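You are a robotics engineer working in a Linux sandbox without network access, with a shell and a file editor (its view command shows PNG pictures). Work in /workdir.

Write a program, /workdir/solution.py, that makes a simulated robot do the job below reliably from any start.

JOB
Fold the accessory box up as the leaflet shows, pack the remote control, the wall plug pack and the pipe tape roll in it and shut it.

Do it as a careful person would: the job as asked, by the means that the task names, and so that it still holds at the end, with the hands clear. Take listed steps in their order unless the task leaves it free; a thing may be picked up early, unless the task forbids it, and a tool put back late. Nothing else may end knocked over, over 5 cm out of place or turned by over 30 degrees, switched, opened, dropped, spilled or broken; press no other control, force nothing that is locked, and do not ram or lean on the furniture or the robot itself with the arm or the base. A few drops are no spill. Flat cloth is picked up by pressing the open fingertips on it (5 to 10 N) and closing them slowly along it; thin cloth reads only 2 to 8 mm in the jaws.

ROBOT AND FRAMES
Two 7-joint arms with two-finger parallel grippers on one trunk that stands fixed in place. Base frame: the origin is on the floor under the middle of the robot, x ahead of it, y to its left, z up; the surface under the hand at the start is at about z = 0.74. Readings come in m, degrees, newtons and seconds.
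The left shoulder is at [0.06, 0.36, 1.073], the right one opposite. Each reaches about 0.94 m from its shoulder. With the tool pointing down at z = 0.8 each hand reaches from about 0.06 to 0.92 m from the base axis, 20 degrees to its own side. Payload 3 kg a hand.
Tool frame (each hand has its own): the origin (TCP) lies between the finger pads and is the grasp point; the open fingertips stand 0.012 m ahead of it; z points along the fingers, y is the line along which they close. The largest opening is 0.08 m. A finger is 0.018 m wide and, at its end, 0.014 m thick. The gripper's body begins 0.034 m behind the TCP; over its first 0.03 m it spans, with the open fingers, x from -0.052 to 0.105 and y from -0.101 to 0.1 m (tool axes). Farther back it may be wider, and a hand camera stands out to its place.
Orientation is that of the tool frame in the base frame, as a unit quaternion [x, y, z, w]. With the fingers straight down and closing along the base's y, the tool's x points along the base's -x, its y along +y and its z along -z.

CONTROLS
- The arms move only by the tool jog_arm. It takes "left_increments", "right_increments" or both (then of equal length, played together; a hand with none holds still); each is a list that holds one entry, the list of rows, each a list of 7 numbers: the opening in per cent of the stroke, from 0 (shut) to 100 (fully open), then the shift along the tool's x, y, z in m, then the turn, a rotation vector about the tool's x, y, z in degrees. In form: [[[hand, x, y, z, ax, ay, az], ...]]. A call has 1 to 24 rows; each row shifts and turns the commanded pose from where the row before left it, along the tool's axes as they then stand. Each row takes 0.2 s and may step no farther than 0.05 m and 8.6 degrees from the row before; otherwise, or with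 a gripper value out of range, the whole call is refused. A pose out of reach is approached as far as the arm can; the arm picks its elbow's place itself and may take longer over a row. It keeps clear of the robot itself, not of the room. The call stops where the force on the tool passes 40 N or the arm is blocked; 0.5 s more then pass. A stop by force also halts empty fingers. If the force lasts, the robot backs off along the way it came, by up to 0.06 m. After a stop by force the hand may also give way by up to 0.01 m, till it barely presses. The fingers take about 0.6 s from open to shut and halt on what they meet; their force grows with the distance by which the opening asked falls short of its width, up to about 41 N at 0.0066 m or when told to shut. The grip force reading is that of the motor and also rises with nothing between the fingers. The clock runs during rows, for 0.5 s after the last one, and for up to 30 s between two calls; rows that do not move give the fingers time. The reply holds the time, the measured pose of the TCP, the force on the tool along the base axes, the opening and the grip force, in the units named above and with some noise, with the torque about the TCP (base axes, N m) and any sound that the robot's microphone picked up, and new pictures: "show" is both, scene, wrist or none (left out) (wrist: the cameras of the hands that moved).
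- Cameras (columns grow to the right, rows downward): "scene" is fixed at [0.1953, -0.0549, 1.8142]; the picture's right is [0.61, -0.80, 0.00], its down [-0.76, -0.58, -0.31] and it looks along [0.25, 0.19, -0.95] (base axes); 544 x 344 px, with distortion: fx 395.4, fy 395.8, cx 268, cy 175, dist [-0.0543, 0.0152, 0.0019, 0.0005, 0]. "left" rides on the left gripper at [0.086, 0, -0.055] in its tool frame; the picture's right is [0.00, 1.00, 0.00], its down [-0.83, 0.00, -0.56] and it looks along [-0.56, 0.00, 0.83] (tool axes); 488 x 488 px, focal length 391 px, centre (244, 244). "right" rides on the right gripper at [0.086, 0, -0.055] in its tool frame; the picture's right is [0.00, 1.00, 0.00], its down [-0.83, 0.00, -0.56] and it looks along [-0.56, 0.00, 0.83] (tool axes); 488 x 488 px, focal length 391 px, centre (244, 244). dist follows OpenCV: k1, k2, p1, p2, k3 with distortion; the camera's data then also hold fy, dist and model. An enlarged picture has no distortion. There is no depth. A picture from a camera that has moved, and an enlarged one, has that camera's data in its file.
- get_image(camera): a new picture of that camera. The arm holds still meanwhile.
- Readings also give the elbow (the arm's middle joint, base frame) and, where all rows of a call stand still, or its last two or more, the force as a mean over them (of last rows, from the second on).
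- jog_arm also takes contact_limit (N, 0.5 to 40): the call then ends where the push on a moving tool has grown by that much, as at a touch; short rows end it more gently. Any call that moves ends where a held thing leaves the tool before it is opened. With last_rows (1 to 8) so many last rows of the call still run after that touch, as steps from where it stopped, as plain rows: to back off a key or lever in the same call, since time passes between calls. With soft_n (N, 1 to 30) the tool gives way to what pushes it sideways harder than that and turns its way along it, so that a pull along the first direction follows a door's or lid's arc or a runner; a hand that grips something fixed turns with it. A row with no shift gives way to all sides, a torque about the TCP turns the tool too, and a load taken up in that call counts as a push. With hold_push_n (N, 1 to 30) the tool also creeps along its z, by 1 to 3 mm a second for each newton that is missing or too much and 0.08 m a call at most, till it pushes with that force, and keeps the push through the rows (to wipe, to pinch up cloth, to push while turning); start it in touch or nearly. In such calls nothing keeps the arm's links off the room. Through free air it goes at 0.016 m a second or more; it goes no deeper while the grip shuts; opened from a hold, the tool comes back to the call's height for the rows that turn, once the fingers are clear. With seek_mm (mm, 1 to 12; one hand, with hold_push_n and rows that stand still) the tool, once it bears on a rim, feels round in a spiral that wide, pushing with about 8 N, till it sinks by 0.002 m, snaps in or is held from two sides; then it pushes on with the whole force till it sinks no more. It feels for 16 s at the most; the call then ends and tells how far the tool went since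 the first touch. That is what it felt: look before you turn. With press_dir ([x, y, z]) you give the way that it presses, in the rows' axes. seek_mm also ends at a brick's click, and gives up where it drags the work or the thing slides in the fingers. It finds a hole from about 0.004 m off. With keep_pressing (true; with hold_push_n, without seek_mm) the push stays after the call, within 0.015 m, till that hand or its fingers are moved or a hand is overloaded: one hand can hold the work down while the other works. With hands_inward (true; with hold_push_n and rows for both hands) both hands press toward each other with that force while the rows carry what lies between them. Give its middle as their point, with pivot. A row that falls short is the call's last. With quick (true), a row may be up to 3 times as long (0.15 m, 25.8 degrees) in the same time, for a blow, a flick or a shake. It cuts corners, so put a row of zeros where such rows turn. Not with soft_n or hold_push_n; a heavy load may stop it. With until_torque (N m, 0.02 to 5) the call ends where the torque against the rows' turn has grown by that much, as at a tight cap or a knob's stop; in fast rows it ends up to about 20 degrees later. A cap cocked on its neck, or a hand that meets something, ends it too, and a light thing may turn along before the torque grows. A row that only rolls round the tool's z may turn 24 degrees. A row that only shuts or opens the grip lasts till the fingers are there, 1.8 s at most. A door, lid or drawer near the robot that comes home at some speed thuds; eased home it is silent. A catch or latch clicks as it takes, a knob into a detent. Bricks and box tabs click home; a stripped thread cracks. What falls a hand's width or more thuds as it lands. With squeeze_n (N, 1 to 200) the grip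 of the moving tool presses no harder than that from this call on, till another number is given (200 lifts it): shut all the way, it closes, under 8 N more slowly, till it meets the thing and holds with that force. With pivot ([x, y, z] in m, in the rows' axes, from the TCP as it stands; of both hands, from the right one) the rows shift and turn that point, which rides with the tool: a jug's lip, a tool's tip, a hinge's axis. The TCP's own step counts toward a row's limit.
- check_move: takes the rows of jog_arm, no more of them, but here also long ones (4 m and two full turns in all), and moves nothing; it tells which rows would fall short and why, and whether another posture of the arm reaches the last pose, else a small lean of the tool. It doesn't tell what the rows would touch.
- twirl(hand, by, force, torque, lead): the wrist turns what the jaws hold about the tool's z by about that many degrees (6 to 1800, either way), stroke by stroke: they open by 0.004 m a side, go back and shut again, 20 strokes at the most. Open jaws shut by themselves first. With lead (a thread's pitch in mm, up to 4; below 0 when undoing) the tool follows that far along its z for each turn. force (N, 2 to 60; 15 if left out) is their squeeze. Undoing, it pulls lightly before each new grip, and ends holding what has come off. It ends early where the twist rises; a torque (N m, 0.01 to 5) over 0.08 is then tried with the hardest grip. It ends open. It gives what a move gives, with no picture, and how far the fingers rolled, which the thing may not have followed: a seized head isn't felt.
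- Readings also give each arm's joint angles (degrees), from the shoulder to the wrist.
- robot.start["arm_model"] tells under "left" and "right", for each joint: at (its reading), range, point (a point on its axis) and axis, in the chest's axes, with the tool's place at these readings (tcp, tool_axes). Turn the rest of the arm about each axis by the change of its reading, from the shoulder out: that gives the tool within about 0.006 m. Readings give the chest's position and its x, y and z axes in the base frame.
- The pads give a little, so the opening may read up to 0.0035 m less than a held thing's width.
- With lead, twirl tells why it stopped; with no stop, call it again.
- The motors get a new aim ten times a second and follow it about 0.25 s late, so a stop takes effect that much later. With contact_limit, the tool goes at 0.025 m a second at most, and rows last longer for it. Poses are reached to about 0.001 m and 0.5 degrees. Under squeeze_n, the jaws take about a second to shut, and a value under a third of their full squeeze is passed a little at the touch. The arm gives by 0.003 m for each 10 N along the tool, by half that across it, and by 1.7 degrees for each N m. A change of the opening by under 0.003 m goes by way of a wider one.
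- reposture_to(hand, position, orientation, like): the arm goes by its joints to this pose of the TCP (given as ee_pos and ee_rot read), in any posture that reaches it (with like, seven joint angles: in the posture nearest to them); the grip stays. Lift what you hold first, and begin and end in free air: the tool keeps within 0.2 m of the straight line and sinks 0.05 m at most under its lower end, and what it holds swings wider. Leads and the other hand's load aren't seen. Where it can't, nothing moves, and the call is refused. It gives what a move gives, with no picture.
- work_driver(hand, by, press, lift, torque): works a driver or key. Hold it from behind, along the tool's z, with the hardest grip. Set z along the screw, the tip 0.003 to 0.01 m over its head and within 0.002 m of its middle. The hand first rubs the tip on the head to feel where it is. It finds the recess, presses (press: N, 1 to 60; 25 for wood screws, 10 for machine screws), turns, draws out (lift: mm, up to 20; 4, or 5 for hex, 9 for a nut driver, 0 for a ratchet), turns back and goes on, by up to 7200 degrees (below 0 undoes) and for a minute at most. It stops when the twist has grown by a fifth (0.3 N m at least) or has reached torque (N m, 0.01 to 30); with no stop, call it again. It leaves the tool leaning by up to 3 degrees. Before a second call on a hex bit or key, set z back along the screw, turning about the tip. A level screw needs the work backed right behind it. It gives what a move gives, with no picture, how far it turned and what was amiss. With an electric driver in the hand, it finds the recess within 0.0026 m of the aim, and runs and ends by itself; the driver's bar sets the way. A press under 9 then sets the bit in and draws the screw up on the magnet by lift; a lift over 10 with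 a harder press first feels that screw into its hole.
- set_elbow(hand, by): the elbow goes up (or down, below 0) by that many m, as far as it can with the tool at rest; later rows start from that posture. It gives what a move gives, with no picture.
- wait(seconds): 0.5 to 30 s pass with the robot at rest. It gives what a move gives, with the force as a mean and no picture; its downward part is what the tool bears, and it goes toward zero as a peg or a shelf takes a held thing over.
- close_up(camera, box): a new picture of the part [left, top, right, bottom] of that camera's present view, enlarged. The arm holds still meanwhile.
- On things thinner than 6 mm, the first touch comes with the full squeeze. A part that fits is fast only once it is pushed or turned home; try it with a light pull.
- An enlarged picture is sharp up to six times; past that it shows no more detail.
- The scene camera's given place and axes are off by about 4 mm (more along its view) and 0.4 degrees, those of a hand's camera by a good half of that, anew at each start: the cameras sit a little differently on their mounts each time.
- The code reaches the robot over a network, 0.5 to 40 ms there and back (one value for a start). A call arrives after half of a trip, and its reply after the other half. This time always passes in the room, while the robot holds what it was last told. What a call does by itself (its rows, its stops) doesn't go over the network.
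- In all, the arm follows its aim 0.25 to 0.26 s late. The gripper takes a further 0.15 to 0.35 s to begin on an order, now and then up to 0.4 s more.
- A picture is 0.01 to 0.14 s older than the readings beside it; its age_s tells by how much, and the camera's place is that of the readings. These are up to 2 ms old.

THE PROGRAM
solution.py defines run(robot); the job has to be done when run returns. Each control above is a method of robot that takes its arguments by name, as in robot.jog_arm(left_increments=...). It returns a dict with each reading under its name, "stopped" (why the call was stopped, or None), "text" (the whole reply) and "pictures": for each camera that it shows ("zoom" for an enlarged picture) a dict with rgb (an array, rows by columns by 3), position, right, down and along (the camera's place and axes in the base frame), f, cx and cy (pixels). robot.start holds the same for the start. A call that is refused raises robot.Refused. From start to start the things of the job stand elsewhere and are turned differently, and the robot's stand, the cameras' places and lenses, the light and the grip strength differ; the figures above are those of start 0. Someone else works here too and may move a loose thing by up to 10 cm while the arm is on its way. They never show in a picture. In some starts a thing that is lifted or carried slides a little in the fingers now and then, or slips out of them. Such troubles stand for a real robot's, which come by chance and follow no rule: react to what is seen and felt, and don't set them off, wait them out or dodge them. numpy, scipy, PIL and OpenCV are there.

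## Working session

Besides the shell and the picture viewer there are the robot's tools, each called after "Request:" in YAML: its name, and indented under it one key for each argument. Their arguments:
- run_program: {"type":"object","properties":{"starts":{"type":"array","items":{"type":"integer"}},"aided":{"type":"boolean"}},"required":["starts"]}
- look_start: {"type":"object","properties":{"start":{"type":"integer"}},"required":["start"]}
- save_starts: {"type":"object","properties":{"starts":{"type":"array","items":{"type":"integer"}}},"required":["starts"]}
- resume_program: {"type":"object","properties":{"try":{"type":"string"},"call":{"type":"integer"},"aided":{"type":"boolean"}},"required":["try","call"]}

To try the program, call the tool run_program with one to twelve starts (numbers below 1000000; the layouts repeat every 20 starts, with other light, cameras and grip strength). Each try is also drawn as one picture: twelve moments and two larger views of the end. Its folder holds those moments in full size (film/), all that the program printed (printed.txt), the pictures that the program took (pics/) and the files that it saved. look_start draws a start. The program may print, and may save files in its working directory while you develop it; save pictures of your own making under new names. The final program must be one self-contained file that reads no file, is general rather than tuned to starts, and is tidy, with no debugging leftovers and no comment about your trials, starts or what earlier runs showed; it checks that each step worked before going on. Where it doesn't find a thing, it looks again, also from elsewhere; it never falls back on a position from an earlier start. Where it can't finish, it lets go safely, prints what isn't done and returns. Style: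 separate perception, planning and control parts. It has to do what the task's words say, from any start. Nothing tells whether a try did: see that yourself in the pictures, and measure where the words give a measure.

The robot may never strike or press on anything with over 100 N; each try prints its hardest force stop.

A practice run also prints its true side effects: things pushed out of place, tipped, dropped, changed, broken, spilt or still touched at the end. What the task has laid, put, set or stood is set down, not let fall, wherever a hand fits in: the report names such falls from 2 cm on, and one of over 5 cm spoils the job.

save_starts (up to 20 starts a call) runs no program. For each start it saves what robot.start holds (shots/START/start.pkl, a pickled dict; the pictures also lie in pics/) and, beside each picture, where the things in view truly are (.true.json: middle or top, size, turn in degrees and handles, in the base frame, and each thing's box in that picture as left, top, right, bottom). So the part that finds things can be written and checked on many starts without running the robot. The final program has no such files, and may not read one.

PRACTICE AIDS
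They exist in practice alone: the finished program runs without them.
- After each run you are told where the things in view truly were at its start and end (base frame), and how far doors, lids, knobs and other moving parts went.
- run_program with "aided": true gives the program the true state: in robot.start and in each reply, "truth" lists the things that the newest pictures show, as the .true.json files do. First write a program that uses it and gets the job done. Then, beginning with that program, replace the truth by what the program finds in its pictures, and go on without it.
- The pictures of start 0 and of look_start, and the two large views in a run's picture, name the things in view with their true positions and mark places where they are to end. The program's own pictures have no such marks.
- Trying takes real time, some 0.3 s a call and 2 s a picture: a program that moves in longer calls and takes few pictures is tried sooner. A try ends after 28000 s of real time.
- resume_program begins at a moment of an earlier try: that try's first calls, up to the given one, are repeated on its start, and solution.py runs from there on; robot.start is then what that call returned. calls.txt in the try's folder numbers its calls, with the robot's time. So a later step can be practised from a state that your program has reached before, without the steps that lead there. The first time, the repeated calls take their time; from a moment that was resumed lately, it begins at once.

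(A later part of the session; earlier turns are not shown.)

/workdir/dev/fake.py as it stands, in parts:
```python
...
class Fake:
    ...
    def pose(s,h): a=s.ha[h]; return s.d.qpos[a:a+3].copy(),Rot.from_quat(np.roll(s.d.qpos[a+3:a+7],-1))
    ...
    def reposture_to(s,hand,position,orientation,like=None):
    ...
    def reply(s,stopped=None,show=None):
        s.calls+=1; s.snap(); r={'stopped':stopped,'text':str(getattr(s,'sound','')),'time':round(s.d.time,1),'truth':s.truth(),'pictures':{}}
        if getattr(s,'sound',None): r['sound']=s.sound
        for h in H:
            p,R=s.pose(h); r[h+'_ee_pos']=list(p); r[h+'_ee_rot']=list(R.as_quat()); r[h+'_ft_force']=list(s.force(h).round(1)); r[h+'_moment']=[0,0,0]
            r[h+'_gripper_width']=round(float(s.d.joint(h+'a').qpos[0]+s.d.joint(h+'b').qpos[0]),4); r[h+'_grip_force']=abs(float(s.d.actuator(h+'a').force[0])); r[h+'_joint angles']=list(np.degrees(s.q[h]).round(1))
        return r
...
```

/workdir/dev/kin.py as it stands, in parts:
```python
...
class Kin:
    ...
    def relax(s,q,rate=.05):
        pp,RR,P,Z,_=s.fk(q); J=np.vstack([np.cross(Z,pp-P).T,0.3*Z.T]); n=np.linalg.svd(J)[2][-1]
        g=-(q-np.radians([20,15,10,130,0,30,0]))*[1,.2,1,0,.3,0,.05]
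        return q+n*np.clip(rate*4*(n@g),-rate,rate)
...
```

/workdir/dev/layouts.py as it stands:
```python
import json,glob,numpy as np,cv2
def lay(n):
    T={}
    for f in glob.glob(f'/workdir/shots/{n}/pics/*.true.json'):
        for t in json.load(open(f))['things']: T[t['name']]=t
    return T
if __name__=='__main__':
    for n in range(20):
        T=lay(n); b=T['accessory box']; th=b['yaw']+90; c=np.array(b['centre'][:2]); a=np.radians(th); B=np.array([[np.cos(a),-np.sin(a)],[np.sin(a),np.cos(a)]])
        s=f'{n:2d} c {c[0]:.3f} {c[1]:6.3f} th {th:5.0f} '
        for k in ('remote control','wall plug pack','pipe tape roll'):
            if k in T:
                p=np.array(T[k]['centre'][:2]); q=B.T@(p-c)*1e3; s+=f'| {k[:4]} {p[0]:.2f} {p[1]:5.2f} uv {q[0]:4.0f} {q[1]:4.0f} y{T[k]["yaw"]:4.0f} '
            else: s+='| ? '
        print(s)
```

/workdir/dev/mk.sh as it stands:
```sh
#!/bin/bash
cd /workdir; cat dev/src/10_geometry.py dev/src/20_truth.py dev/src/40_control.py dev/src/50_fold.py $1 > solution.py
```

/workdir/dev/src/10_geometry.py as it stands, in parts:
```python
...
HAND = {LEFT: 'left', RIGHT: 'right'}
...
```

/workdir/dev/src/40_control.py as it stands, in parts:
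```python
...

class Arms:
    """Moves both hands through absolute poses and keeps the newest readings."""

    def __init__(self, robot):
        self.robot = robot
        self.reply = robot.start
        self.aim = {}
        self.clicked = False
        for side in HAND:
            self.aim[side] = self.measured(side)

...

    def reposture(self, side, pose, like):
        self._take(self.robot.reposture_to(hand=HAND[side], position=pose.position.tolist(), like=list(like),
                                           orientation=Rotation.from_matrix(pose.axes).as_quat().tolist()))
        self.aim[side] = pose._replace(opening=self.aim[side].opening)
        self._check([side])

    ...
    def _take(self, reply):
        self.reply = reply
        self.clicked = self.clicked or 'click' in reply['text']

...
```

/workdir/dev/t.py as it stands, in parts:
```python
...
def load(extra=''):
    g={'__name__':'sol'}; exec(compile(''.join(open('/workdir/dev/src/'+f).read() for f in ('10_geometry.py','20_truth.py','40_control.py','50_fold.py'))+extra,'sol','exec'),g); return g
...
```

```bash
cd /workdir
cat dev/fake.py; cat dev/t.py; cat dev/kin.py
```

```text
"""Offline stand-in for the robot: two compliant floating hands, creased card, kinematic arms for clearance checks."""
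import numpy as np, mujoco, pickle, cv2, copy
from scipy.spatial.transform import Rotation as Rot
from scipy.spatial import ConvexHull
from arms import Arm,gap,CN
from layouts import lay
H=('left','right'); TZ=0.74
def rect(u0,u1,v0,v1): return [(u0,v0),(u1,v0),(u1,v1),(u0,v1)]
PAN={}  # name: parent, hinge point, axis, polygon, crease length
PAN['base']=(None,(0,0),None,rect(-61.5,61.5,-103.3,103.3),0)
PAN['front wall']=('base',(-61.5,0),(0,1,0),rect(-123.5,-61.5,-100.5,100.5),200)
PAN['back wall']=('base',(61.5,0),(0,-1,0),rect(61.5,124,-100.5,100.5),200)
PAN['lid']=('back wall',(124,0),(0,-1,0),rect(124,244.5,-92.5,92.5),185)
PAN['tuck flap']=('lid',(244.3,0),(0,-1,0),[(244.5,-87),(283,-87),(296,-80),(301,-66),(301,66),(296,80),(283,87),(244.5,87)],174)
for n,s in (('left',1),('right',-1)):
    m=lambda P,k=1:[(k*u,s*v) for u,v in P]
    ear=[(64.5,100.5),(122,100.5),(120,132),(106,157),(67,157),(64.5,154)]
    PAN[n+' front ear']=('front wall',(-90,s*100.3),(s,0,0),m(ear,-1),57)
    PAN[n+' back ear']=('back wall',(90,s*100.3),(s,0,0),m(ear),57)
    PAN[n+' outer wall']=('base',(0,s*103.3),(s,0,0),m(rect(-62.5,62.5,103.3,166.5)),123)
    PAN[n+' wall top']=(n+' outer wall',(0,s*166.5),(s,0,0),m(rect(-58.5,58.5,166.5,172.5)),117)
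    PAN[n+' inner wall']=(n+' wall top',(0,s*172.5),(s,0,0),m(rect(-57.5,57.5,172.5,233.5)),117)
    PAN[n+' lid wing']=('lid',(180,s*92.5),(s,0,0),m([(128,92.5),(140,118),(158,135),(178,146),(219,146),(238,92.5)]),110)
ITEMS={'remote control':(.044,.135,.018,.09),'wall plug pack':(.07,.045,.022,.05),'pipe tape roll':(.05,.05,.025,.03)}
def f(a): return ' '.join('%.5f'%x for x in a)
def build(c,th,items,edge,mu):
    meshes=[]
    def body(n,o):
        par,hp,ax,poly,L=PAN[n]; P=(np.array(poly)-hp)/1e3; pos=(np.array(hp)-o)/1e3
        if len(P)==4: g=f'<geom name="{n}" class="card" type="box" pos="{f(P.mean(0))} 0" size="{f(np.ptp(P,axis=0)/2)} .0014"/>'
        else:
            meshes.append(f'<mesh name="{n}" vertex="{" ".join(f([x,y,z]) for x,y in P for z in (-.0014,.0014))}"/>'); g=f'<geom name="{n}" class="card" type="mesh" mesh="{n}"/>'
        kids=''.join(body(k,np.array(hp)) for k,v in PAN.items() if v[0]==n)
        if par is None: return f'<body name="base" pos="{c[0]} {c[1]} {TZ+.0014}" euler="0 0 {th}"><freejoint name="base"/>{g}{kids}</body>'
        return f'<body name="{n}" pos="{f(pos)} 0"><joint name="{n}" axis="{f(ax)}" stiffness="{1.15*L/200}" damping="{.01*L/200}" armature="2e-5"/>{g}{kids}</body>'
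    B=body('base',np.zeros(2)); hands='';act='';eq=''
    for h in H:
        fg=''
        for k,s in (('a',1),('b',-1)):
            fg+=f'<body name="{h}{k}" gravcomp="1"><joint name="{h}{k}" type="slide" axis="0 {s} 0" range="0 .04" damping="60" armature=".3"/><geom name="{h} tip {k}" class="hand" pos="0 {s*.007} -.011" size=".009 .007 .023"/><geom name="{h} finger {k}" class="hand" pos="0 {s*.0135} -.02" size=".0082 .0125 .014"/></body>'
            act+=f'<position name="{h}{k}" joint="{h}{k}" kp="12000" forcerange="-41 41"/>'
        eq+=f'<joint joint1="{h}a" joint2="{h}b" solref=".005 1"/>'
        hands+=f'''<body name="{h}" gravcomp="1"><inertial pos="0 0 0" mass="1.5" diaginertia=".02 .02 .02"/>'''+''.join(f'<joint name="{h}{i}" type="slide" axis="{f(np.eye(3)[i])}" stiffness="2200" damping="110"/>' for i in range(3))+f'''<joint name="{h}r" type="ball" stiffness="34" damping="1.6"/>
        <geom name="{h} body" class="hand" pos="0 0 -.067" size=".021 .101 .033"/><geom name="{h} block" class="hand" pos="-.035 0 -.063" size=".017 .016 .02"/>
        <geom name="{h} camera" class="hand" pos=".086 0 -.058" size=".016 .014 .016"/><geom name="{h} stalk" class="hand" pos=".05 0 -.07" size=".03 .006 .006"/>
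        <geom name="{h} wrist" class="hand" type="cylinder" pos="0 0 -.17" size=".046 .07"/>{fg}</body>'''
    it=''
    for n,(p,yaw) in items.items():
        a,b,z,m=ITEMS[n]; g=f'type="cylinder" size="{a/2} {z/2}"' if 'roll' in n else f'type="box" size="{a/2} {b/2} {z/2}"'
        it+=f'<body name="{n}" pos="{p[0]} {p[1]} {TZ+z/2}" euler="0 0 {yaw}"><freejoint name="{n}"/><geom name="{n}" {g} mass="{m}" condim="4"/></body>'
    return f'''<mujoco><option timestep="0.002" integrator="implicitfast" cone="elliptic" impratio="40" tolerance="1e-6" noslip_iterations="0"/>
    <default><geom friction="{mu} .002 .0001" solref=".005 1" solimp=".97 .995 .0005"/><default class="card"><geom density="160"/></default><default class="hand"><geom type="box" mass=".02" condim="4"/></default></default>
    <asset>{''.join(meshes)}</asset><worldbody><geom name="table" type="box" pos="{edge+.35} 0 {TZ-.02}" size=".35 .65 .02"/><geom name="plate" type="box" pos="0 0 {TZ-.02}" size=".165 .5 .02"/>
    <geom name="leaflet" type="box" pos="{edge+.49+.15*.423} 0 {TZ+.15*.906}" euler="0 25 0" size=".002 .215 .15"/>{B}{hands}{it}</worldbody><equality>{eq}</equality><actuator>{act}</actuator></mujoco>'''
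class Refused(Exception): pass
class Fake:
    Refused=Refused
    def __init__(s,n=1,mu=0.45,back=31.,pose=None,edge=None,items=True,folds=None):
        T=lay(n); b=T['accessory box']; c=b['centre']; th=b['yaw']+90; a=np.radians(th)
        s.edge=edge or c[0]-max(123.5*np.cos(a)+100*abs(np.sin(a)),106*np.cos(a)+157*abs(np.sin(a)),56*np.cos(a)+234*abs(np.sin(a)))/1e3-.015
        if pose: c,th=pose[:2],pose[2]
        s.items={k:(T[k]['centre'],T[k]['yaw']) for k in ITEMS} if items else {}
        s.m=m=mujoco.MjModel.from_xml_string(build(c,th,s.items,s.edge,mu)); s.d=d=mujoco.MjData(m); s.back=np.radians(back)
        S=pickle.load(open(f'/workdir/shots/{n}/start.pkl','rb')); s.S=S; s.arm={h:Arm(h) for h in H}; s.q={h:np.radians(S[h+'_joint angles']) for h in H}
        s.names=[k for k in PAN if k!='base']; s.qa=np.array([m.joint(k).qposadr[0] for k in s.names]); s.ji=np.array([m.joint(k).id for k in s.names])
        s.L=np.array([PAN[k][4]/200 for k in s.names]); s.worked=np.zeros(len(s.L)); s.lock=np.zeros(len(s.L),bool)
        for k,v in (folds or {}).items():
            i=s.names.index(k); d.qpos[s.qa[i]]=m.qpos_spring[s.qa[i]]=np.radians(v); s.worked[i]=abs(np.radians(v))/.56
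        s.cmd={};s.ha={};s.want={};s.aim={}
        for h in H:
            s.ha[h]=m.joint(h+'0').qposadr[0]; s.cmd[h]=(np.array(S[h+'_ee_pos']),Rot.from_quat(S[h+'_ee_rot'])); s.put(h); s.want[h]=s.aim[h]=.04
            for k in 'ab': d.joint(h+k).qpos=.04; d.actuator(h+k).ctrl=.04
        s.near={};s.frames=[];s.calls=0;s.tag='';s.worst={};s.touch={};s.hardest=0; mujoco.mj_forward(m,d); s.start=s.reply(); s.start['arm_model']=S['arm_model']; s.start['pictures']=S['pictures']
    def put(s,h,q=None):
        p,R=s.cmd[h]; a=s.ha[h]; s.d.qpos[a:a+7]=s.m.qpos_spring[a:a+7]=np.r_[p,np.roll(R.as_quat(),1)]
    def pose(s,h): a=s.ha[h]; return s.d.qpos[a:a+3].copy(),Rot.from_quat(np.roll(s.d.qpos[a+3:a+7],-1))
    def force(s,h):
        mujoco.mj_rnePostConstraint(s.m,s.d); return sum(s.d.body(h+k).cfrc_ext[3:] for k in ('','a','b')).copy()
    def tick(s,poses):
        m,d=s.m,s.d
        for h,(p,qw) in poses.items(): m.qpos_spring[s.ha[h]:s.ha[h]+7]=np.r_[p,qw]
        for h in H:
            s.aim[h]+=np.clip(s.want[h]-s.aim[h],-.0007,.0007)
            for k in 'ab': d.actuator(h+k).ctrl=s.aim[h]
        mujoco.mj_step(m,d,5)
        q=d.qpos[s.qa]; q0=m.qpos_spring[s.qa]; s.worked=np.maximum(s.worked,np.abs(q)); A=np.degrees(s.worked)
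        y=np.radians(np.interp(A,(15,41,57,92,180),(15,26.4,32,46,90))); q0=np.clip(q0,q-y,q+y)
        q0=q0+(np.clip(q0,q-.87*y,q+.87*y)-q0)*.004
        m.qpos_spring[s.qa]=np.where(s.lock,np.pi/2,q0); m.jnt_stiffness[s.ji]=np.where(s.lock,3,np.interp(A,(15,40,92),(.30,.24,.20))*s.L/y)
    def watch(s):
        m,d=s.m,s.d
        for n in H:
            i=[s.names.index(n+k) for k in (' outer wall',' wall top',' inner wall')]; a=np.degrees(d.qpos[s.qa[i]])
            if a[0]>84 and a.sum()>267.5 and not s.lock[i[0]]: s.lock[i]=True; s.sound='click'
            a,b=sorted((m.geom(c.geom1).name,m.geom(c.geom2).name))
            hand=lambda n:n.split()[-1] in('body','block','camera','stalk','wrist')
            fing=lambda n:n.split()[-1] in 'ab'
            if hand(a) or hand(b) or (fing(a) and fing(b) and a[0]!=b[0]) or 'leaflet' in (a,b) and 'table' not in (a,b): s.touch.setdefault((s.tag,a,b),round(d.time,1))
    def arms(s):
        w=s.worst.setdefault(s.tag,{'gap':(9,),'lim':(99,),'low':(9,),'side':0,'miss':0}); C={}
        for h in H:
            p,R=s.cmd[h]; k=s.arm[h]; s.q[h]=k.relax(s.q[h]); s.q[h],ok=k.ik(p,R.as_matrix(),s.q[h],margin=0.01); q=s.q[h]; C[h]=k.capsules(q); w['miss']+=not ok
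            mg=np.degrees(np.minimum(q-k.lim[:,0],k.lim[:,1]-q)); w['lim']=min(w['lim'],(round(float(mg.min())),h[0]+str(mg.argmin()+1)))
            w['low']=min(w['low'],min((round(float(min(a[2],b[2])-r-TZ),3),h[0]+CN[i]) for i,(a,b,r) in enumerate(C[h]) if 2<i<10)); w['side']=max(w['side'],round(float(max(max(abs(a[1]),abs(b[1]))+r for a,b,r in C[h])),2))
        if not hasattr(s,'hg'):
            s.hg=[s.m.geom(h+' '+k).id for h in H for k in ('body','block','camera','stalk','wrist')]; s.og=[s.m.geom(k).id for k in list(PAN)+['table','leaflet']]
        for a in s.hg:
            for b in s.og+[x for x in s.hg if x>a+4 and a<s.hg[5]<=x]:
                if s.m.geom_rbound[a]+s.m.geom_rbound[b]+.02<np.linalg.norm(s.d.geom_xpos[a]-s.d.geom_xpos[b]): continue
                x=mujoco.mj_geomDistance(s.m,s.d,a,b,.02,None)
                if x<.0199 and x!=0: k=(s.m.geom(a).name,s.m.geom(b).name); n=s.near.setdefault(s.tag,{}); n[k]=min(n.get(k,(99,)),(round(x*1e3),round(s.d.time,1)))
        g=gap(C['left'],C['right']); w['gap']=min(w['gap'],(round(float(g[0]),3),g[1],g[2]))
    def rest(s,t):
        for i in range(int(t*100)): s.tick({})
        s.watch()
    def jog_arm(s,left_increments=None,right_increments=None,show=None,contact_limit=None,squeeze_n=None,quick=False,**kw):
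        rows={h:r[0] for h,r in (('left',left_increments),('right',right_increments)) if r is not None}; n={len(r) for r in rows.values()}; assert len(n)==1; n=n.pop(); assert 1<=n<=24
        for h,R in rows.items():
            for r in R: assert 0<=r[0]<=100 and np.linalg.norm(r[1:4])<=.05001 and (np.linalg.norm(r[4:])<=8.601 or abs(r[6])<=24 and np.hypot(r[4],r[5])<1e-3),r
            if squeeze_n:
                for k in 'ab': s.m.actuator(h+k).forcerange=[-min(41,squeeze_n),41]
        stopped=None; F0={h:s.force(h) for h in rows}; s.sound=None
        for i in range(n):
            T=20
            if contact_limit: T=max(T,int(max(np.linalg.norm(rows[h][i][1:4]) for h in rows)/.025*100))
            path={}
            for h in rows:
                r=rows[h][i]; p,R=s.cmd[h]; t=np.arange(1,T+1)[:,None]/T; s.want[h]=r[0]*.0004 if r[0]>0 else -.004
                path[h]=(p+t*R.apply(r[1:4]),R*Rot.from_rotvec(t*np.radians(r[4:])))
            Q={h:np.roll(path[h][1].as_quat(),1,axis=1) for h in rows}
            for j in range(T):
                s.tick({h:(path[h][0][j],Q[h][j]) for h in rows})
                if j%4==3:
                    for h in H:
                        F=s.force(h); s.hardest=max(s.hardest,np.linalg.norm(F))
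                        if np.linalg.norm(F)>40: stopped=f'force on the {h} tool passed its limit'
                        if contact_limit and h in rows and np.linalg.norm(F-F0[h])>contact_limit: stopped='touch'
                    if stopped: break
            for h in rows: s.cmd[h]=(path[h][0][j],path[h][1][j])
            s.watch(); s.arms()
            if stopped:
                if stopped!='touch': s.contacts()
                for h in H: s.cmd[h]=s.pose(h); s.m.qpos_spring[s.ha[h]:s.ha[h]+7]=s.d.qpos[s.ha[h]:s.ha[h]+7]
                break
            if i%3==2: s.snap()
        s.rest(.5); return s.reply(stopped,show)
    def reposture_to(s,hand,position,orientation,like=None):
        k=s.arm[hand]; R=Rot.from_quat(orientation); q,ok=k.ik(np.array(position),R.as_matrix(),np.radians(like) if like is not None else s.q[hand],n=200)
        if not ok: raise Refused('no posture')
        q0=s.q[hand].copy(); N=max(5,int(np.abs(q-q0).max()/.12))
        for i in range(1,N+1):
            s.q[hand]=q0+(q-q0)*i/N; p1,R1=k.fk(s.q[hand])[:2]; R1=Rot.from_matrix(R1); p0,R0=s.cmd[hand]; rv=(R0.inv()*R1).as_rotvec()
            for j in range(1,16): s.tick({hand:(p0+(p1-p0)*j/15,np.roll((R0*Rot.from_rotvec(rv*j/15)).as_quat(),1))})
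            s.cmd[hand]=(p1,R1); s.watch(); s.arms()
        s.cmd[hand]=(np.array(position),R); s.rest(.5); return s.reply()
    def contacts(s,least=3):
        out={}
        for i in range(s.d.ncon):
            c=s.d.contact[i]; F=np.zeros(6); mujoco.mj_contactForce(s.m,s.d,i,F)
            if F[0]>least/3: k=(s.m.geom(c.geom1).name,s.m.geom(c.geom2).name); out[k]=out.get(k,0)+F[0]
        print('CONTACTS',{k:round(v) for k,v in out.items() if v>least},{k:round(np.degrees(s.d.qpos[a])) for k,a in zip(s.names,s.qa) if abs(s.d.qpos[a])>.05})
    def wait(s,seconds): s.rest(seconds); return s.reply()
    def snap(s): s.frames.append((s.d.time,s.tag,s.d.qpos.copy(),dict(s.q)))
    def truth(s):
        b=s.d.body('base'); R=b.xmat.reshape(3,3); T=[{'name':'accessory box','centre':list(b.xpos.round(4)),'yaw':round(np.degrees(np.arctan2(R[1,0],R[0,0]))-90,1),'tilt':round(np.degrees(np.arccos(min(1,R[2,2]))))}]
        for k,a in zip(s.names,s.qa): T.append({'name':'accessory box '+k,'now':round(float(np.degrees(s.d.qpos[a])),1),'pivot':list(s.d.body(k).xpos),'axis':list(s.d.joint(k).xaxis)})
        for k in s.items:
            b=s.d.body(k); R=b.xmat.reshape(3,3); T.append({'name':k,'centre':list(b.xpos.round(4)),'yaw':round(np.degrees(np.arctan2(R[1,0],R[0,0])),1)})
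        return T
    def reply(s,stopped=None,show=None):
        s.calls+=1; s.snap(); r={'stopped':stopped,'text':str(getattr(s,'sound','')),'time':round(s.d.time,1),'truth':s.truth(),'pictures':{}}
        if getattr(s,'sound',None): r['sound']=s.sound
        for h in H:
            p,R=s.pose(h); r[h+'_ee_pos']=list(p); r[h+'_ee_rot']=list(R.as_quat()); r[h+'_ft_force']=list(s.force(h).round(1)); r[h+'_moment']=[0,0,0]
            r[h+'_gripper_width']=round(float(s.d.joint(h+'a').qpos[0]+s.d.joint(h+'b').qpos[0]),4); r[h+'_grip_force']=abs(float(s.d.actuator(h+'a').force[0])); r[h+'_joint angles']=list(np.degrees(s.q[h]).round(1))
        return r
    def report(s):
        for t,w in s.worst.items():
            print('%-14s'%t,'gap',*w['gap'],'lim',*w['lim'],'low',*w['low'],'side',w['side'],'MISS %d'%w['miss'] if w['miss'] else '','; '.join('%s/%s %d@%.0f'%(*k,*v) for k,v in sorted(s.near.get(t,{}).items(),key=lambda x:x[1])[:4] if v[0]<12))
        for k,t in s.touch.items(): print('TOUCH',t,k)
        print('calls',s.calls,'time',round(s.d.time),'hardest',round(s.hardest))
    def hulls(s):
        if not hasattr(s,'_h'):
            m=s.m; s._h={}
                z=m.geom_size[g]
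                if m.geom_type[g]==6: V=np.array([[x,y,w] for x in(-1,1) for y in(-1,1) for w in(-1,1)])*z
                elif m.geom_type[g]==5: V=np.array([[z[0]*np.cos(a),z[0]*np.sin(a),w*z[1]] for a in np.arange(10)*np.pi/5 for w in(-1,1)])
                else: i=m.geom_dataid[g]; V=m.mesh_vert[m.mesh_vertadr[i]:m.mesh_vertadr[i]+m.mesh_vertnum[i]].astype(float)
                s._h[g]=(V,ConvexHull(V))
        return s._h
    def draw(s,fr,eye,size=(400,300),foc=520,arms=True):
        d=mujoco.MjData(s.m); d.qpos[:]=fr[2]; mujoco.mj_kinematics(s.m,d); at=d.body('base').xpos*[1,1,0]+[0.02,0,TZ+.07]; e=at+eye
        z=(at-e)/np.linalg.norm(at-e); x=np.cross(z,[0,0,1]); x/=np.linalg.norm(x); C=np.array([x,np.cross(z,x),z]); W,Hh=size
        img=np.full((Hh,W,3),235,np.uint8); zb=np.full((Hh,W),9.,np.float32); X,Y=np.meshgrid((np.arange(W)-W/2)/foc,(np.arange(Hh)-Hh/2)/foc)
        for g,(V,hull) in s.hulls().items():
            n=s.m.geom(g).name; R=C@d.geom_xmat[g].reshape(3,3); t=C@(d.geom_xpos[g]-e); P=V@R.T+t
            if n in('table','plate'): continue
            uv=(P[:,:2]/P[:,2:]*foc+[W/2,Hh/2]); col=np.array((110,160,200) if n in PAN else (255,255,255) if n=='leaflet' else (80,200,80) if n in ITEMS else (220,120,90) if n[0]=='l' else (90,90,230))
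            for tri,eq in zip(hull.simplices,hull.equations):
                nn=R@eq[:3]; dd=nn@P[tri[0]]
                if dd>=0: continue
                q=uv[tri]; x0,y0=np.maximum(q.min(0).astype(int)-1,0); x1,y1=np.minimum(q.max(0).astype(int)+2,[W,Hh])
                if x1<=x0 or y1<=y0: continue
                mk=np.zeros((y1-y0,x1-x0),np.uint8); cv2.fillConvexPoly(mk,np.round((q-[x0,y0])*16).astype(np.int32),1,shift=4); sl=np.s_[y0:y1,x0:x1]
                zz=np.clip(dd/(nn[0]*X[sl]+nn[1]*Y[sl]+nn[2]),P[tri,2].min(),P[tri,2].max()); ok=(mk>0)&(zz<zb[sl]); zb[sl][ok]=zz[ok]; img[sl][ok]=col*(.62+.38*(C.T@nn)@[-.35,.35,.87])
        cv2.putText(img,'%.1f %s'%fr[:2],(3,12),0,.4,(0,0,0)); return img
    def film(s,t0=0,t1=1e9,n=12,eye=(-.45,-.5,.35),out='/workdir/pics/m.png',cols=4,**kw):
        F=[x for x in s.frames if t0<=x[0]<=t1]; ts=np.array([x[0] for x in F]); I=[s.draw(F[np.abs(ts-t).argmin()],np.array(eye),**kw) for t in np.linspace(ts[0],ts[-1],n)]
        I+=[I[0]*0]*(-len(I)%cols); cv2.imwrite(out,np.vstack([np.hstack(I[i:i+cols]) for i in range(0,len(I),cols)]))
if __name__=='__main__':
    import sys,time
    g={}; exec(open('/workdir/dev/lib0.py').read()+open('/workdir/dev/e15.py').read(),g); r=Fake(1); t=time.time(); g['run'](r); r.report(); print(time.time()-t); r.film()
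import sys,time,traceback,os; sys.path.insert(0,'/workdir/dev')
from fake import *
def load(extra=''):
    g={'__name__':'sol'}; exec(compile(''.join(open('/workdir/dev/src/'+f).read() for f in ('10_geometry.py','20_truth.py','40_control.py','50_fold.py'))+extra,'sol','exec'),g); return g
def go(r,fn):
    t=time.time()
    try: fn(r)
    except Exception as e: print('EXC',repr(e),[x.name for x in traceback.extract_tb(e.__traceback__)][-4:],traceback.extract_tb(e.__traceback__)[-1].lineno)
    r.report(); print('real',round(time.time()-t))
if __name__=='__main__':
    g=load(); r=Fake(int(sys.argv[1])); go(r,g['run']); r.film(n=16)
import numpy as np, pickle
from scipy.spatial.transform import Rotation as Rot
S0=pickle.load(open('/workdir/shots/0/start.pkl','rb'))
def rod(a,t):
    K=np.array([[0,-a[2],a[1]],[a[2],0,-a[0]],[-a[1],a[0],0]]); return np.eye(3)+np.sin(t)*K+(1-np.cos(t))*K@K
class Kin:
    def __init__(s,hand,start=S0):
        m=start['arm_model'][hand]; o=np.array([0,0,1.073])
        s.at=np.radians(m['at']); s.lim=np.radians(m['range']); s.pt=np.array(m['point'])+o; s.ax=np.array(m['axis']); s.ax/=np.linalg.norm(s.ax,axis=1)[:,None]
        s.tcp=np.array(m['tcp'])+o; s.R0=Rot.from_matrix(np.array(m['tool_axes']).T).as_matrix()
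    def fk(s,q):
        R=np.eye(3); t=np.zeros(3); P=[];Z=[];T=[]
        for i in range(7):
            P.append(R@s.pt[i]+t); Z.append(R@s.ax[i])
            Ri=rod(s.ax[i],q[i]-s.at[i]); t=t+R@(s.pt[i]-Ri@s.pt[i]); R=R@Ri; T.append((R,t))
        return R@s.tcp+t,R@s.R0,np.array(P),np.array(Z),T
    def relax(s,q,rate=.05):
        pp,RR,P,Z,_=s.fk(q); J=np.vstack([np.cross(Z,pp-P).T,0.3*Z.T]); n=np.linalg.svd(J)[2][-1]
        g=-(q-np.radians([20,15,10,130,0,30,0]))*[1,.2,1,0,.3,0,.05]
        return q+n*np.clip(rate*4*(n@g),-rate,rate)
    def ik(s,p,R,q0,margin=np.radians(3),n=60,pull=0.0):
        q=np.array(q0,float); lo,hi=s.lim[:,0]+margin,s.lim[:,1]-margin
        for it in range(n):
            pp,RR,P,Z,_=s.fk(q); e=np.r_[p-pp,0.3*Rot.from_matrix(R@RR.T).as_rotvec()]
            if np.linalg.norm(e)<2e-4: return q,True
            J=np.vstack([np.cross(Z,pp-P).T,0.3*Z.T]); free=np.ones(7,bool)
            for k in range(3):
                Jf=J*free; dq=Jf.T@np.linalg.solve(Jf@Jf.T+1e-4*np.eye(6),e)
                bad=((q<=lo)&(dq<0))|((q>=hi)&(dq>0))
                if not bad.any(): break
                free&=~bad
            dq*=min(1,0.3/max(1e-9,abs(dq).max())); q=np.clip(q+dq,lo,hi)
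        return q,False
if __name__=='__main__':
    np.set_printoptions(precision=3,suppress=True,linewidth=200)
    k=Kin('right')
    for q in ([30.9,21.6,6.9,154.7,-32.4,4.5,67.0],[20.4,72.4,11.8,28.2,2.0,111.3,24.4],[0,0,0,0,0,0,0]):
        p,R,P,Z,_=k.fk(np.radians(q)); print(p); 
    print(P,Z,R)
    k=Kin('left'); p,R,P,Z,_=k.fk(np.zeros(7)); print(p,P,Z,R)
```

```bash
cd /workdir; cat /tmp/c.py /tmp/w.py; cat dev/arms.py; grep -E "swapped|under|down|raised|over|level|58" runs/029_start1/printed.txt | tail -12
```

```text
import sys; sys.path.insert(0,'/workdir/dev')
from t import *
g=load("JOINTS=False")
r=Fake(1,items=False,mu=.55); go(r,g['run'])
import sys; sys.path.insert(0,'/workdir/dev')
from t import *
g=load('''
def part(robot):
    job=Job(robot); job.box=job.eyes.box(); side=RIGHT
    job.arms.reposture(-side, job.standby(-side), upright_posture(0))
    job.arms.reposture(side, job.box.pose((-80, side * 100, 150), attitude(side, spin=90)), upright_posture(90))
    job.grip_front_wall(side, side * HOLD_AT, job.eyes.angle('front wall'))
    side=LEFT
    job.raise_side_wall(side)
    job.roll_inner_wall(side)
    job.swap_holder(side)
    job.raise_side_wall(-side)
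    job.roll_inner_wall(-side)
''')
r=Fake(1,items=False,pose=(.46,0,0),edge=.25,folds={'front wall':66,'back wall':72,'left front ear':83,'right front ear':83,'left back ear':78,'right back ear':78}); go(r,g['part']); r.film(t0=float(sys.argv[1]),t1=float(sys.argv[2]),n=12,eye=(-.55,.25,.1))
import numpy as np
from kin import Kin,rod
from scipy.spatial.transform import Rotation as Rot
# capsules in the zero posture of the right arm: (joint index, a, b, r)
CAPS=[(0,(0.06,-.36,.80),(0.06,-.36,1.02),.065),(1,(0.06,-.42,1.073),(0.06,-.30,1.073),.065),(2,(0.06,-.36,1.15),(0.075,-.36,1.32),.06),
 (3,(0.142,-.42,1.389),(0.142,-.30,1.389),.06),(4,(0.07,-.36,1.46),(0.06,-.36,1.56),.06),(4,(0.06,-.29,1.57),(0.06,-.27,1.74),.036),
 (4,(0.06,-.30,1.773),(0.06,-.275,1.773),.05),(5,(0.06,-.37,1.773),(0.06,-.32,1.773),.05),(5,(0.05,-.36,1.773),(-.028,-.36,1.76),.047),
 (6,(-.028,-.36,1.735),(-.028,-.36,1.86),.046),(6,(-.028,-.435,1.912),(-.028,-.285,1.912),.032)]
CN=['l1','l2','l3','elbow','l5a','l5b','bulge','l6','l6b','l7','hand']
class Arm(Kin):
    def __init__(s,hand):
        super().__init__(hand); T0=s.fk(np.zeros(7))[4]; m=np.array([1,1 if hand=='right' else -1,1]); s.caps=[]
        for j,a,b,r in CAPS:
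            R,t=T0[j]; s.caps.append((j,R.T@(m*a-t),R.T@(m*b-t),r))
    def capsules(s,q):
        T=s.fk(q)[4]; return [(T[j][0]@a+T[j][1],T[j][0]@b+T[j][1],r) for j,a,b,r in s.caps]
def segd(p1,q1,p2,q2):
    d1=q1-p1;d2=q2-p2;r=p1-p2;a=d1@d1;e=d2@d2;f=d2@r;c=d1@r;b=d1@d2;den=a*e-b*b
    s=min(1,max(0,(b*f-c*e)/den)) if den>1e-12 else 0; t=(b*s+f)/e
    if t<0:t=0;s=min(1,max(0,-c/a))
    elif t>1:t=1;s=min(1,max(0,(b-c)/a))
    d=p1+d1*s-p2-d2*t; return (d@d)**.5
def gap(CL,CR):
    return min((segd(a,b,c,d)-r-r2,CN[i],CN[j]) for i,(a,b,r) in enumerate(CL) if i>2 for j,(c,d,r2) in enumerate(CR) if j>2)
def slide(k,q,p,R,n=20):
    p0,R0=k.fk(q)[:2]; rv=Rot.from_matrix(R@R0.T).as_rotvec()
    for i in range(1,n+1): q,ok=k.ik(p0+(p-p0)*i/n,Rot.from_rotvec(rv*i/n).as_matrix()@R0,q)
    return q,ok
if __name__=='__main__':
    import pickle
    from lib0 import *
    S=pickle.load(open('/workdir/shots/1/start.pkl','rb')); L,Rr=Arm('left'),Arm('right')
    class B: c=A(0.458,-0.0152,0.74); B=rz(2.55)
    def Wp(u,v,w,R): return W(B,u,v,w,R)[:2]
    for RL,pts in ((DOWN,[(-95,-45,3,DOWN),(-73,-70,3,DOWN),(-30,-100,3,DOWN),(-16,-130,3,DOWN),(-45,-45,3,ry(-20)@DOWN)]),(ry(25)@DOWN,[(-100,-45,35,DOWN)])):
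        ql,_=slide(L,np.radians(S['left_joint angles']),*Wp(35,-10,3,RL)); print(np.degrees(ql).round(1))
        for u,v,w,R in pts:
            q,_=slide(Rr,np.radians(S['right_joint angles']),*Wp(-138,-45,100,DOWN)); q,_=slide(Rr,q,*Wp(u,v,w,R))
            print(u,v,np.degrees(q).round(1),gap(L.capsules(ql),Rr.capsules(q)))
  93.9 over box [120, 1, 44] y-179.7 t155 bw=140 fw=-29 lbe=-3 low=-3 l=14 | l [192.9, 70.9, 94.1] F[9, 1, 19] o2.5 q14,56,10,65,12,88,-67
 147.8 both box [-1, 0, 2] y0.0 fw=90 rbe=91 rfe=85 | r [-62.8, -69.0, 29.3] F[0, 1, -1] o2.7 q50,20,-5,146,40,10,-83 | l [-62.5, 69.9, 31.0] F[0, 0, 2] o2.8 q25,20,14,149,5,7,-58
 150.8 swapped box [-1, 0, 2] y0.0 bw=68 fw=89 rbe=91 rfe=85 | r [-62.6, -69.4, 29.9] F[0, -1, 0] o2.5 q50,20,-5,146,39,10,-83
 172.3 back ear 80 box [1, 0, 11] y0.6 t8 fw=89 lbe=70 lfe=86 rbe=91 rfe=85 | l [58.1, 164.4, 37.3] F[0, 2, -1] o79.7 q2,26,25,140,55,1,-51 | r [-56.1, -69.5, 46.9] F[0, 0, 1] o2.5 q49,18,-8,143,34,24,-80
 179.2 back ear box [2, -1, 10] y0.0 t8 bw=69 fw=89 lbe=158 lfe=86 rbe=91 rfe=85 | l [53.8, 112.1, 42.4] F[0, 0, 0] o80.1 q54,26,-21,135,22,17,17 | r [-55.9, -69.8, 46.9] F[0, 0, 1] o2.4 q49,18,-8,143,34,24,-80
 190.9 under box [14, 0, 41] y0.0 t40 bw=68 fw=90 lbe=90 lfe=86 rbe=91 | l [-46.9, 230.7, 27.4] F[-1, 0, 0] o0.0 q70,25,-51,152,92,44,-154 | r [-15.1, -70.0, 102.3] F[1, 0, 2] o2.7 q39,28,-12,115,30,75,-78
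 194.8 down box [3, -2, 2] y-1.7 bw=68 fw=90 lbe=90 lfe=86 liw=5 low=12 lwt=6 rbe=91 | l [-47.4, 231.2, 27.5] F[0, 0, -2] o0.0 q70,25,-51,152,92,44,-154 | r [-60.5, -70.0, 29.6] F[-4, -3, 20] o2.8 q50,20,-5,146,38,10,-81
 198.2 58 box [5, -2, 1] y-2.3 bw=68 fw=89 lbe=90 lfe=86 liw=8 low=46 lwt=19 rbe=91 | l [-31.3, 169.7, 83.5] F[0, 2, 0] o0.0 q78,13,-53,151,80,35,-136 | r [-60.2, -69.7, 29.5] F[-2, -3, 18] o2.9 q50,21,-4,146,39,10,-82
 202.3 raised box [4, -2, 2] y-1.7 fw=89 lbe=90 lfe=88 liw=4 low=72 lwt=14 rbe=91 | l [-0.5, 137.1, 103.6] F[0, 1, 0] o0.0 q95,21,-64,144,64,35,-23 | r [-60.1, -69.6, 29.3] F[0, -3, 20] o2.9 q50,21,-4,146,39,10,-82
 205.8 over box [4, -1, 1] y-1.1 bw=68 fw=89 lbe=99 lfe=90 liw=18 low=90 lwt=51 rbe=91 | l [-0.8, 95.0, 75.8] F[0, 3, 2] o55.4 q92,28,-56,140,73,36,-24 | r [-60.2, -69.6, 29.1] F[-1, -2, 18] o2.8 q49,21,-4,146,39,10,-82
 207.4 level box [4, -1, 1] y-1.1 bw=68 fw=89 lbe=94 lfe=91 liw=80 low=90 lwt=28 rbe=91 | l [0.0, 82.4, 50.7] F[0, 2, 5] o55.6 q88,32,-50,137,78,36,-26 | r [-60.3, -69.5, 29.3] F[-1, -3, 18] o2.8 q50,21,-4,146,38,10,-82
  File "solution.py", line 580, in run
```

```bash
cd /workdir/dev; python3 - <<'E'
import re
s=open('fake.py').read()
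s=s.replace("s.q[h]=k.relax(s.q[h]); ","")
s=s.replace('damping="{.01*L/200}" armature="2e-5"/>','damping="{.01*L/200}" frictionloss="{.018*L/200}" solreffriction=".004 1" solimpfriction=".9999 .9999 .001" armature="2e-5"/>')
s=s.replace("(15,26.4,32,46,90)))","(15,28,35,50,98)))")
open('fake.py','w').write(s)
s=open('src/40_control.py').read()
s=s.replace('''class Arms:
''','''def solve_joints(model, chest, pose, seed):
    """Joint angles near the seed at which an arm has its tool at the pose; all in degrees."""
    points, axes = np.array(model['point']) + chest, np.array(model['axis'])
    low, high = (np.array(model['range']) + (3, -3)).T
    joints = np.array(seed, float)
    for _ in range(100):
        rotation, offset, lines = np.eye(3), np.zeros(3), []
        for point, axis, angle in zip(points, axes, joints - model['at']):
            lines.append((rotation @ point + offset, rotation @ axis))
            step = Rotation.from_rotvec(axis * angle, degrees=True).as_matrix()
            rotation, offset = rotation @ step, offset + rotation @ (point - step @ point)
        tcp = rotation @ (model['tcp'] + chest) + offset
        askew = Rotation.from_matrix(pose.axes @ (rotation @ np.transpose(model['tool_axes'])).T).as_rotvec()
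        error = np.r_[pose.position - tcp, 0.3 * askew]
        if np.linalg.norm(error) < 3e-4:
            break
        jacobian = np.array([np.r_[np.cross(axis, tcp - point), 0.3 * axis] for point, axis in lines]).T
        change = np.degrees(jacobian.T @ np.linalg.solve(jacobian @ jacobian.T + 1e-4 * np.eye(6), error))
        joints = np.clip(joints + change * min(1.0, 17.0 / np.abs(change).max()), low, high)
    return joints


class Arms:
''')
s=s.replace('''    def reposture(self, side, pose, like):
        self._take(self.robot.reposture_to(hand=HAND[side], position=pose.position.tolist(), like=list(like),
''','''    def reposture(self, side, pose, seed):
        like = solve_joints(self.models[HAND[side]], np.array(self.reply['chest position']), pose, seed)
        self._take(self.robot.reposture_to(hand=HAND[side], position=pose.position.tolist(), like=like.tolist(),
''')
s=s.replace("        self.aim = {}\n","        self.models = robot.start['arm_model']\n        self.aim = {}\n")
open('src/40_control.py','w').write(s)
import pickle
S=pickle.load(open('/workdir/shots/1/start.pkl','rb'))
print([k for k in S]); print(S['arm_model']['left']['range'], S['arm_model'].keys())
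import numpy as np
for n in range(20):
    S=pickle.load(open(f'/workdir/shots/{n}/start.pkl','rb')); print(n,S['chest position'],np.round(S['left_ee_pos'],2),np.round(S['right_ee_pos'],2),np.round(S['left_joint angles']))
E
cat layouts.py | head -30
```

```text
['stopped', 'text', 'time', 'left_ee_pos', 'left_ee_rot', 'left_ft_force', 'left_moment', 'left_gripper_width', 'left_grip_force', 'left_joint angles', 'left_elbow', 'right_ee_pos', 'right_ee_rot', 'right_ft_force', 'right_moment', 'right_gripper_width', 'right_grip_force', 'right_joint angles', 'right_elbow', 'chest position', 'chest axes', 'pictures', 'arm_model']
[[-164.0, 164.0], [-99.0, 99.0], [-164.0, 164.0], [6.0, 174.0], [-164.0, 164.0], [-33.0, 179.0], [-209.0, 119.0]] dict_keys(['left', 'right'])
0 [0.0, -0.0001, 1.073] [0.56 0.27 1.04] [ 0.57 -0.16  0.99] [  4.  -4.   5. 128.   0.  56.   9.]
1 [0.0, 0.0, 1.0731] [0.62 0.19 0.99] [ 0.5  -0.27  1.05] [ 12.  11.   6. 116.  -2.  53.  18.]
2 [0.0002, 0.0001, 1.0731] [0.58 0.22 1.06] [ 0.5  -0.32  1.01] [ 10.  -2.   5. 122.   0.  60.  16.]
3 [-0.0002, 0.0002, 1.0728] [0.49 0.19 0.98] [ 0.53 -0.24  1.  ] [ 16.  -8.   6. 142.   1.  46.  21.]
4 [0.0001, -0.0001, 1.0731] [0.62 0.3  1.02] [ 0.57 -0.14  1.05] [  4.   6.   2. 118.  -0.  56.   6.]
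5 [0.0001, -0.0001, 1.073] [0.59 0.17 1.05] [ 0.53 -0.31  1.01] [ 13.   4.   7. 117.  -0.  59.  20.]
6 [0.0001, 0.0, 1.073] [0.55 0.11 1.03] [ 0.45 -0.28  0.98] [ 21.   3.   6. 121.  -0.  56.  28.]
7 [-0.0, 0.0001, 1.073] [0.5  0.12 1.05] [ 0.48 -0.37  1.05] [ 23.  -6.   5. 129.   1.  57.  28.]
8 [-0.0001, -0.0, 1.0729] [0.48 0.07 1.03] [ 0.49 -0.3   1.05] [ 28.  -4.   7. 129.   1.  55.  34.]
9 [0.0, -0.0001, 1.0728] [0.6  0.1  1.05] [ 0.5  -0.33  1.06] [ 20.   9.   6. 110.  -1.  62.  26.]
10 [0.0, 0.0, 1.073] [0.55 0.14 1.06] [ 0.42 -0.3   1.04] [ 18.  -2.   7. 123.   0.  59.  24.]
11 [0.0, -0.0, 1.0729] [0.52 0.18 1.08] [ 0.48 -0.27  1.06] [ 16.  -9.   5. 128.   1.  61.  21.]
12 [0.0, 0.0, 1.0731] [0.5  0.2  1.07] [ 0.59 -0.17  1.04] [ 11. -14.   8. 134.   2.  60.  18.]
13 [0.0001, 0.0001, 1.073] [0.62 0.19 1.02] [ 0.47 -0.32  1.07] [ 11.   9.   6. 114.  -1.  57.  18.]
14 [0.0001, 0.0002, 1.0731] [0.55 0.17 1.08] [ 0.58 -0.33  1.01] [ 16.  -5.   5. 123.   0.  61.  21.]
15 [0.0, 0.0001, 1.073] [0.41 0.03 1.06] [ 0.48 -0.28  0.97] [ 35. -11.   8. 133.   2.  58.  42.]
16 [0.0002, 0.0, 1.073] [0.52 0.03 1.02] [ 0.45 -0.38  1.  ] [ 28.   6.   7. 118.  -1.  56.  36.]
17 [-0.0002, 0.0001, 1.073] [0.48 0.06 1.03] [ 0.48 -0.34  1.  ] [ 30.  -3.   5. 128.   0.  55.  35.]
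18 [-0.0, 0.0001, 1.073] [0.6  0.23 1.04] [ 0.54 -0.28  0.99] [  8.   2.   6. 120.  -0.  57.  14.]
19 [0.0001, 0.0001, 1.0728] [0.48 0.07 0.99] [ 0.5  -0.29  1.02] [ 25.  -0.   9. 132.   0.  48.  34.]
import json,glob,numpy as np,cv2
def lay(n):
    T={}
    for f in glob.glob(f'/workdir/shots/{n}/pics/*.true.json'):
        for t in json.load(open(f))['things']: T[t['name']]=t
    return T
if __name__=='__main__':
    for n in range(20):
        T=lay(n); b=T['accessory box']; th=b['yaw']+90; c=np.array(b['centre'][:2]); a=np.radians(th); B=np.array([[np.cos(a),-np.sin(a)],[np.sin(a),np.cos(a)]])
        s=f'{n:2d} c {c[0]:.3f} {c[1]:6.3f} th {th:5.0f} '
        for k in ('remote control','wall plug pack','pipe tape roll'):
            if k in T:
                p=np.array(T[k]['centre'][:2]); q=B.T@(p-c)*1e3; s+=f'| {k[:4]} {p[0]:.2f} {p[1]:5.2f} uv {q[0]:4.0f} {q[1]:4.0f} y{T[k]["yaw"]:4.0f} '
            else: s+='| ? '
        print(s)
```

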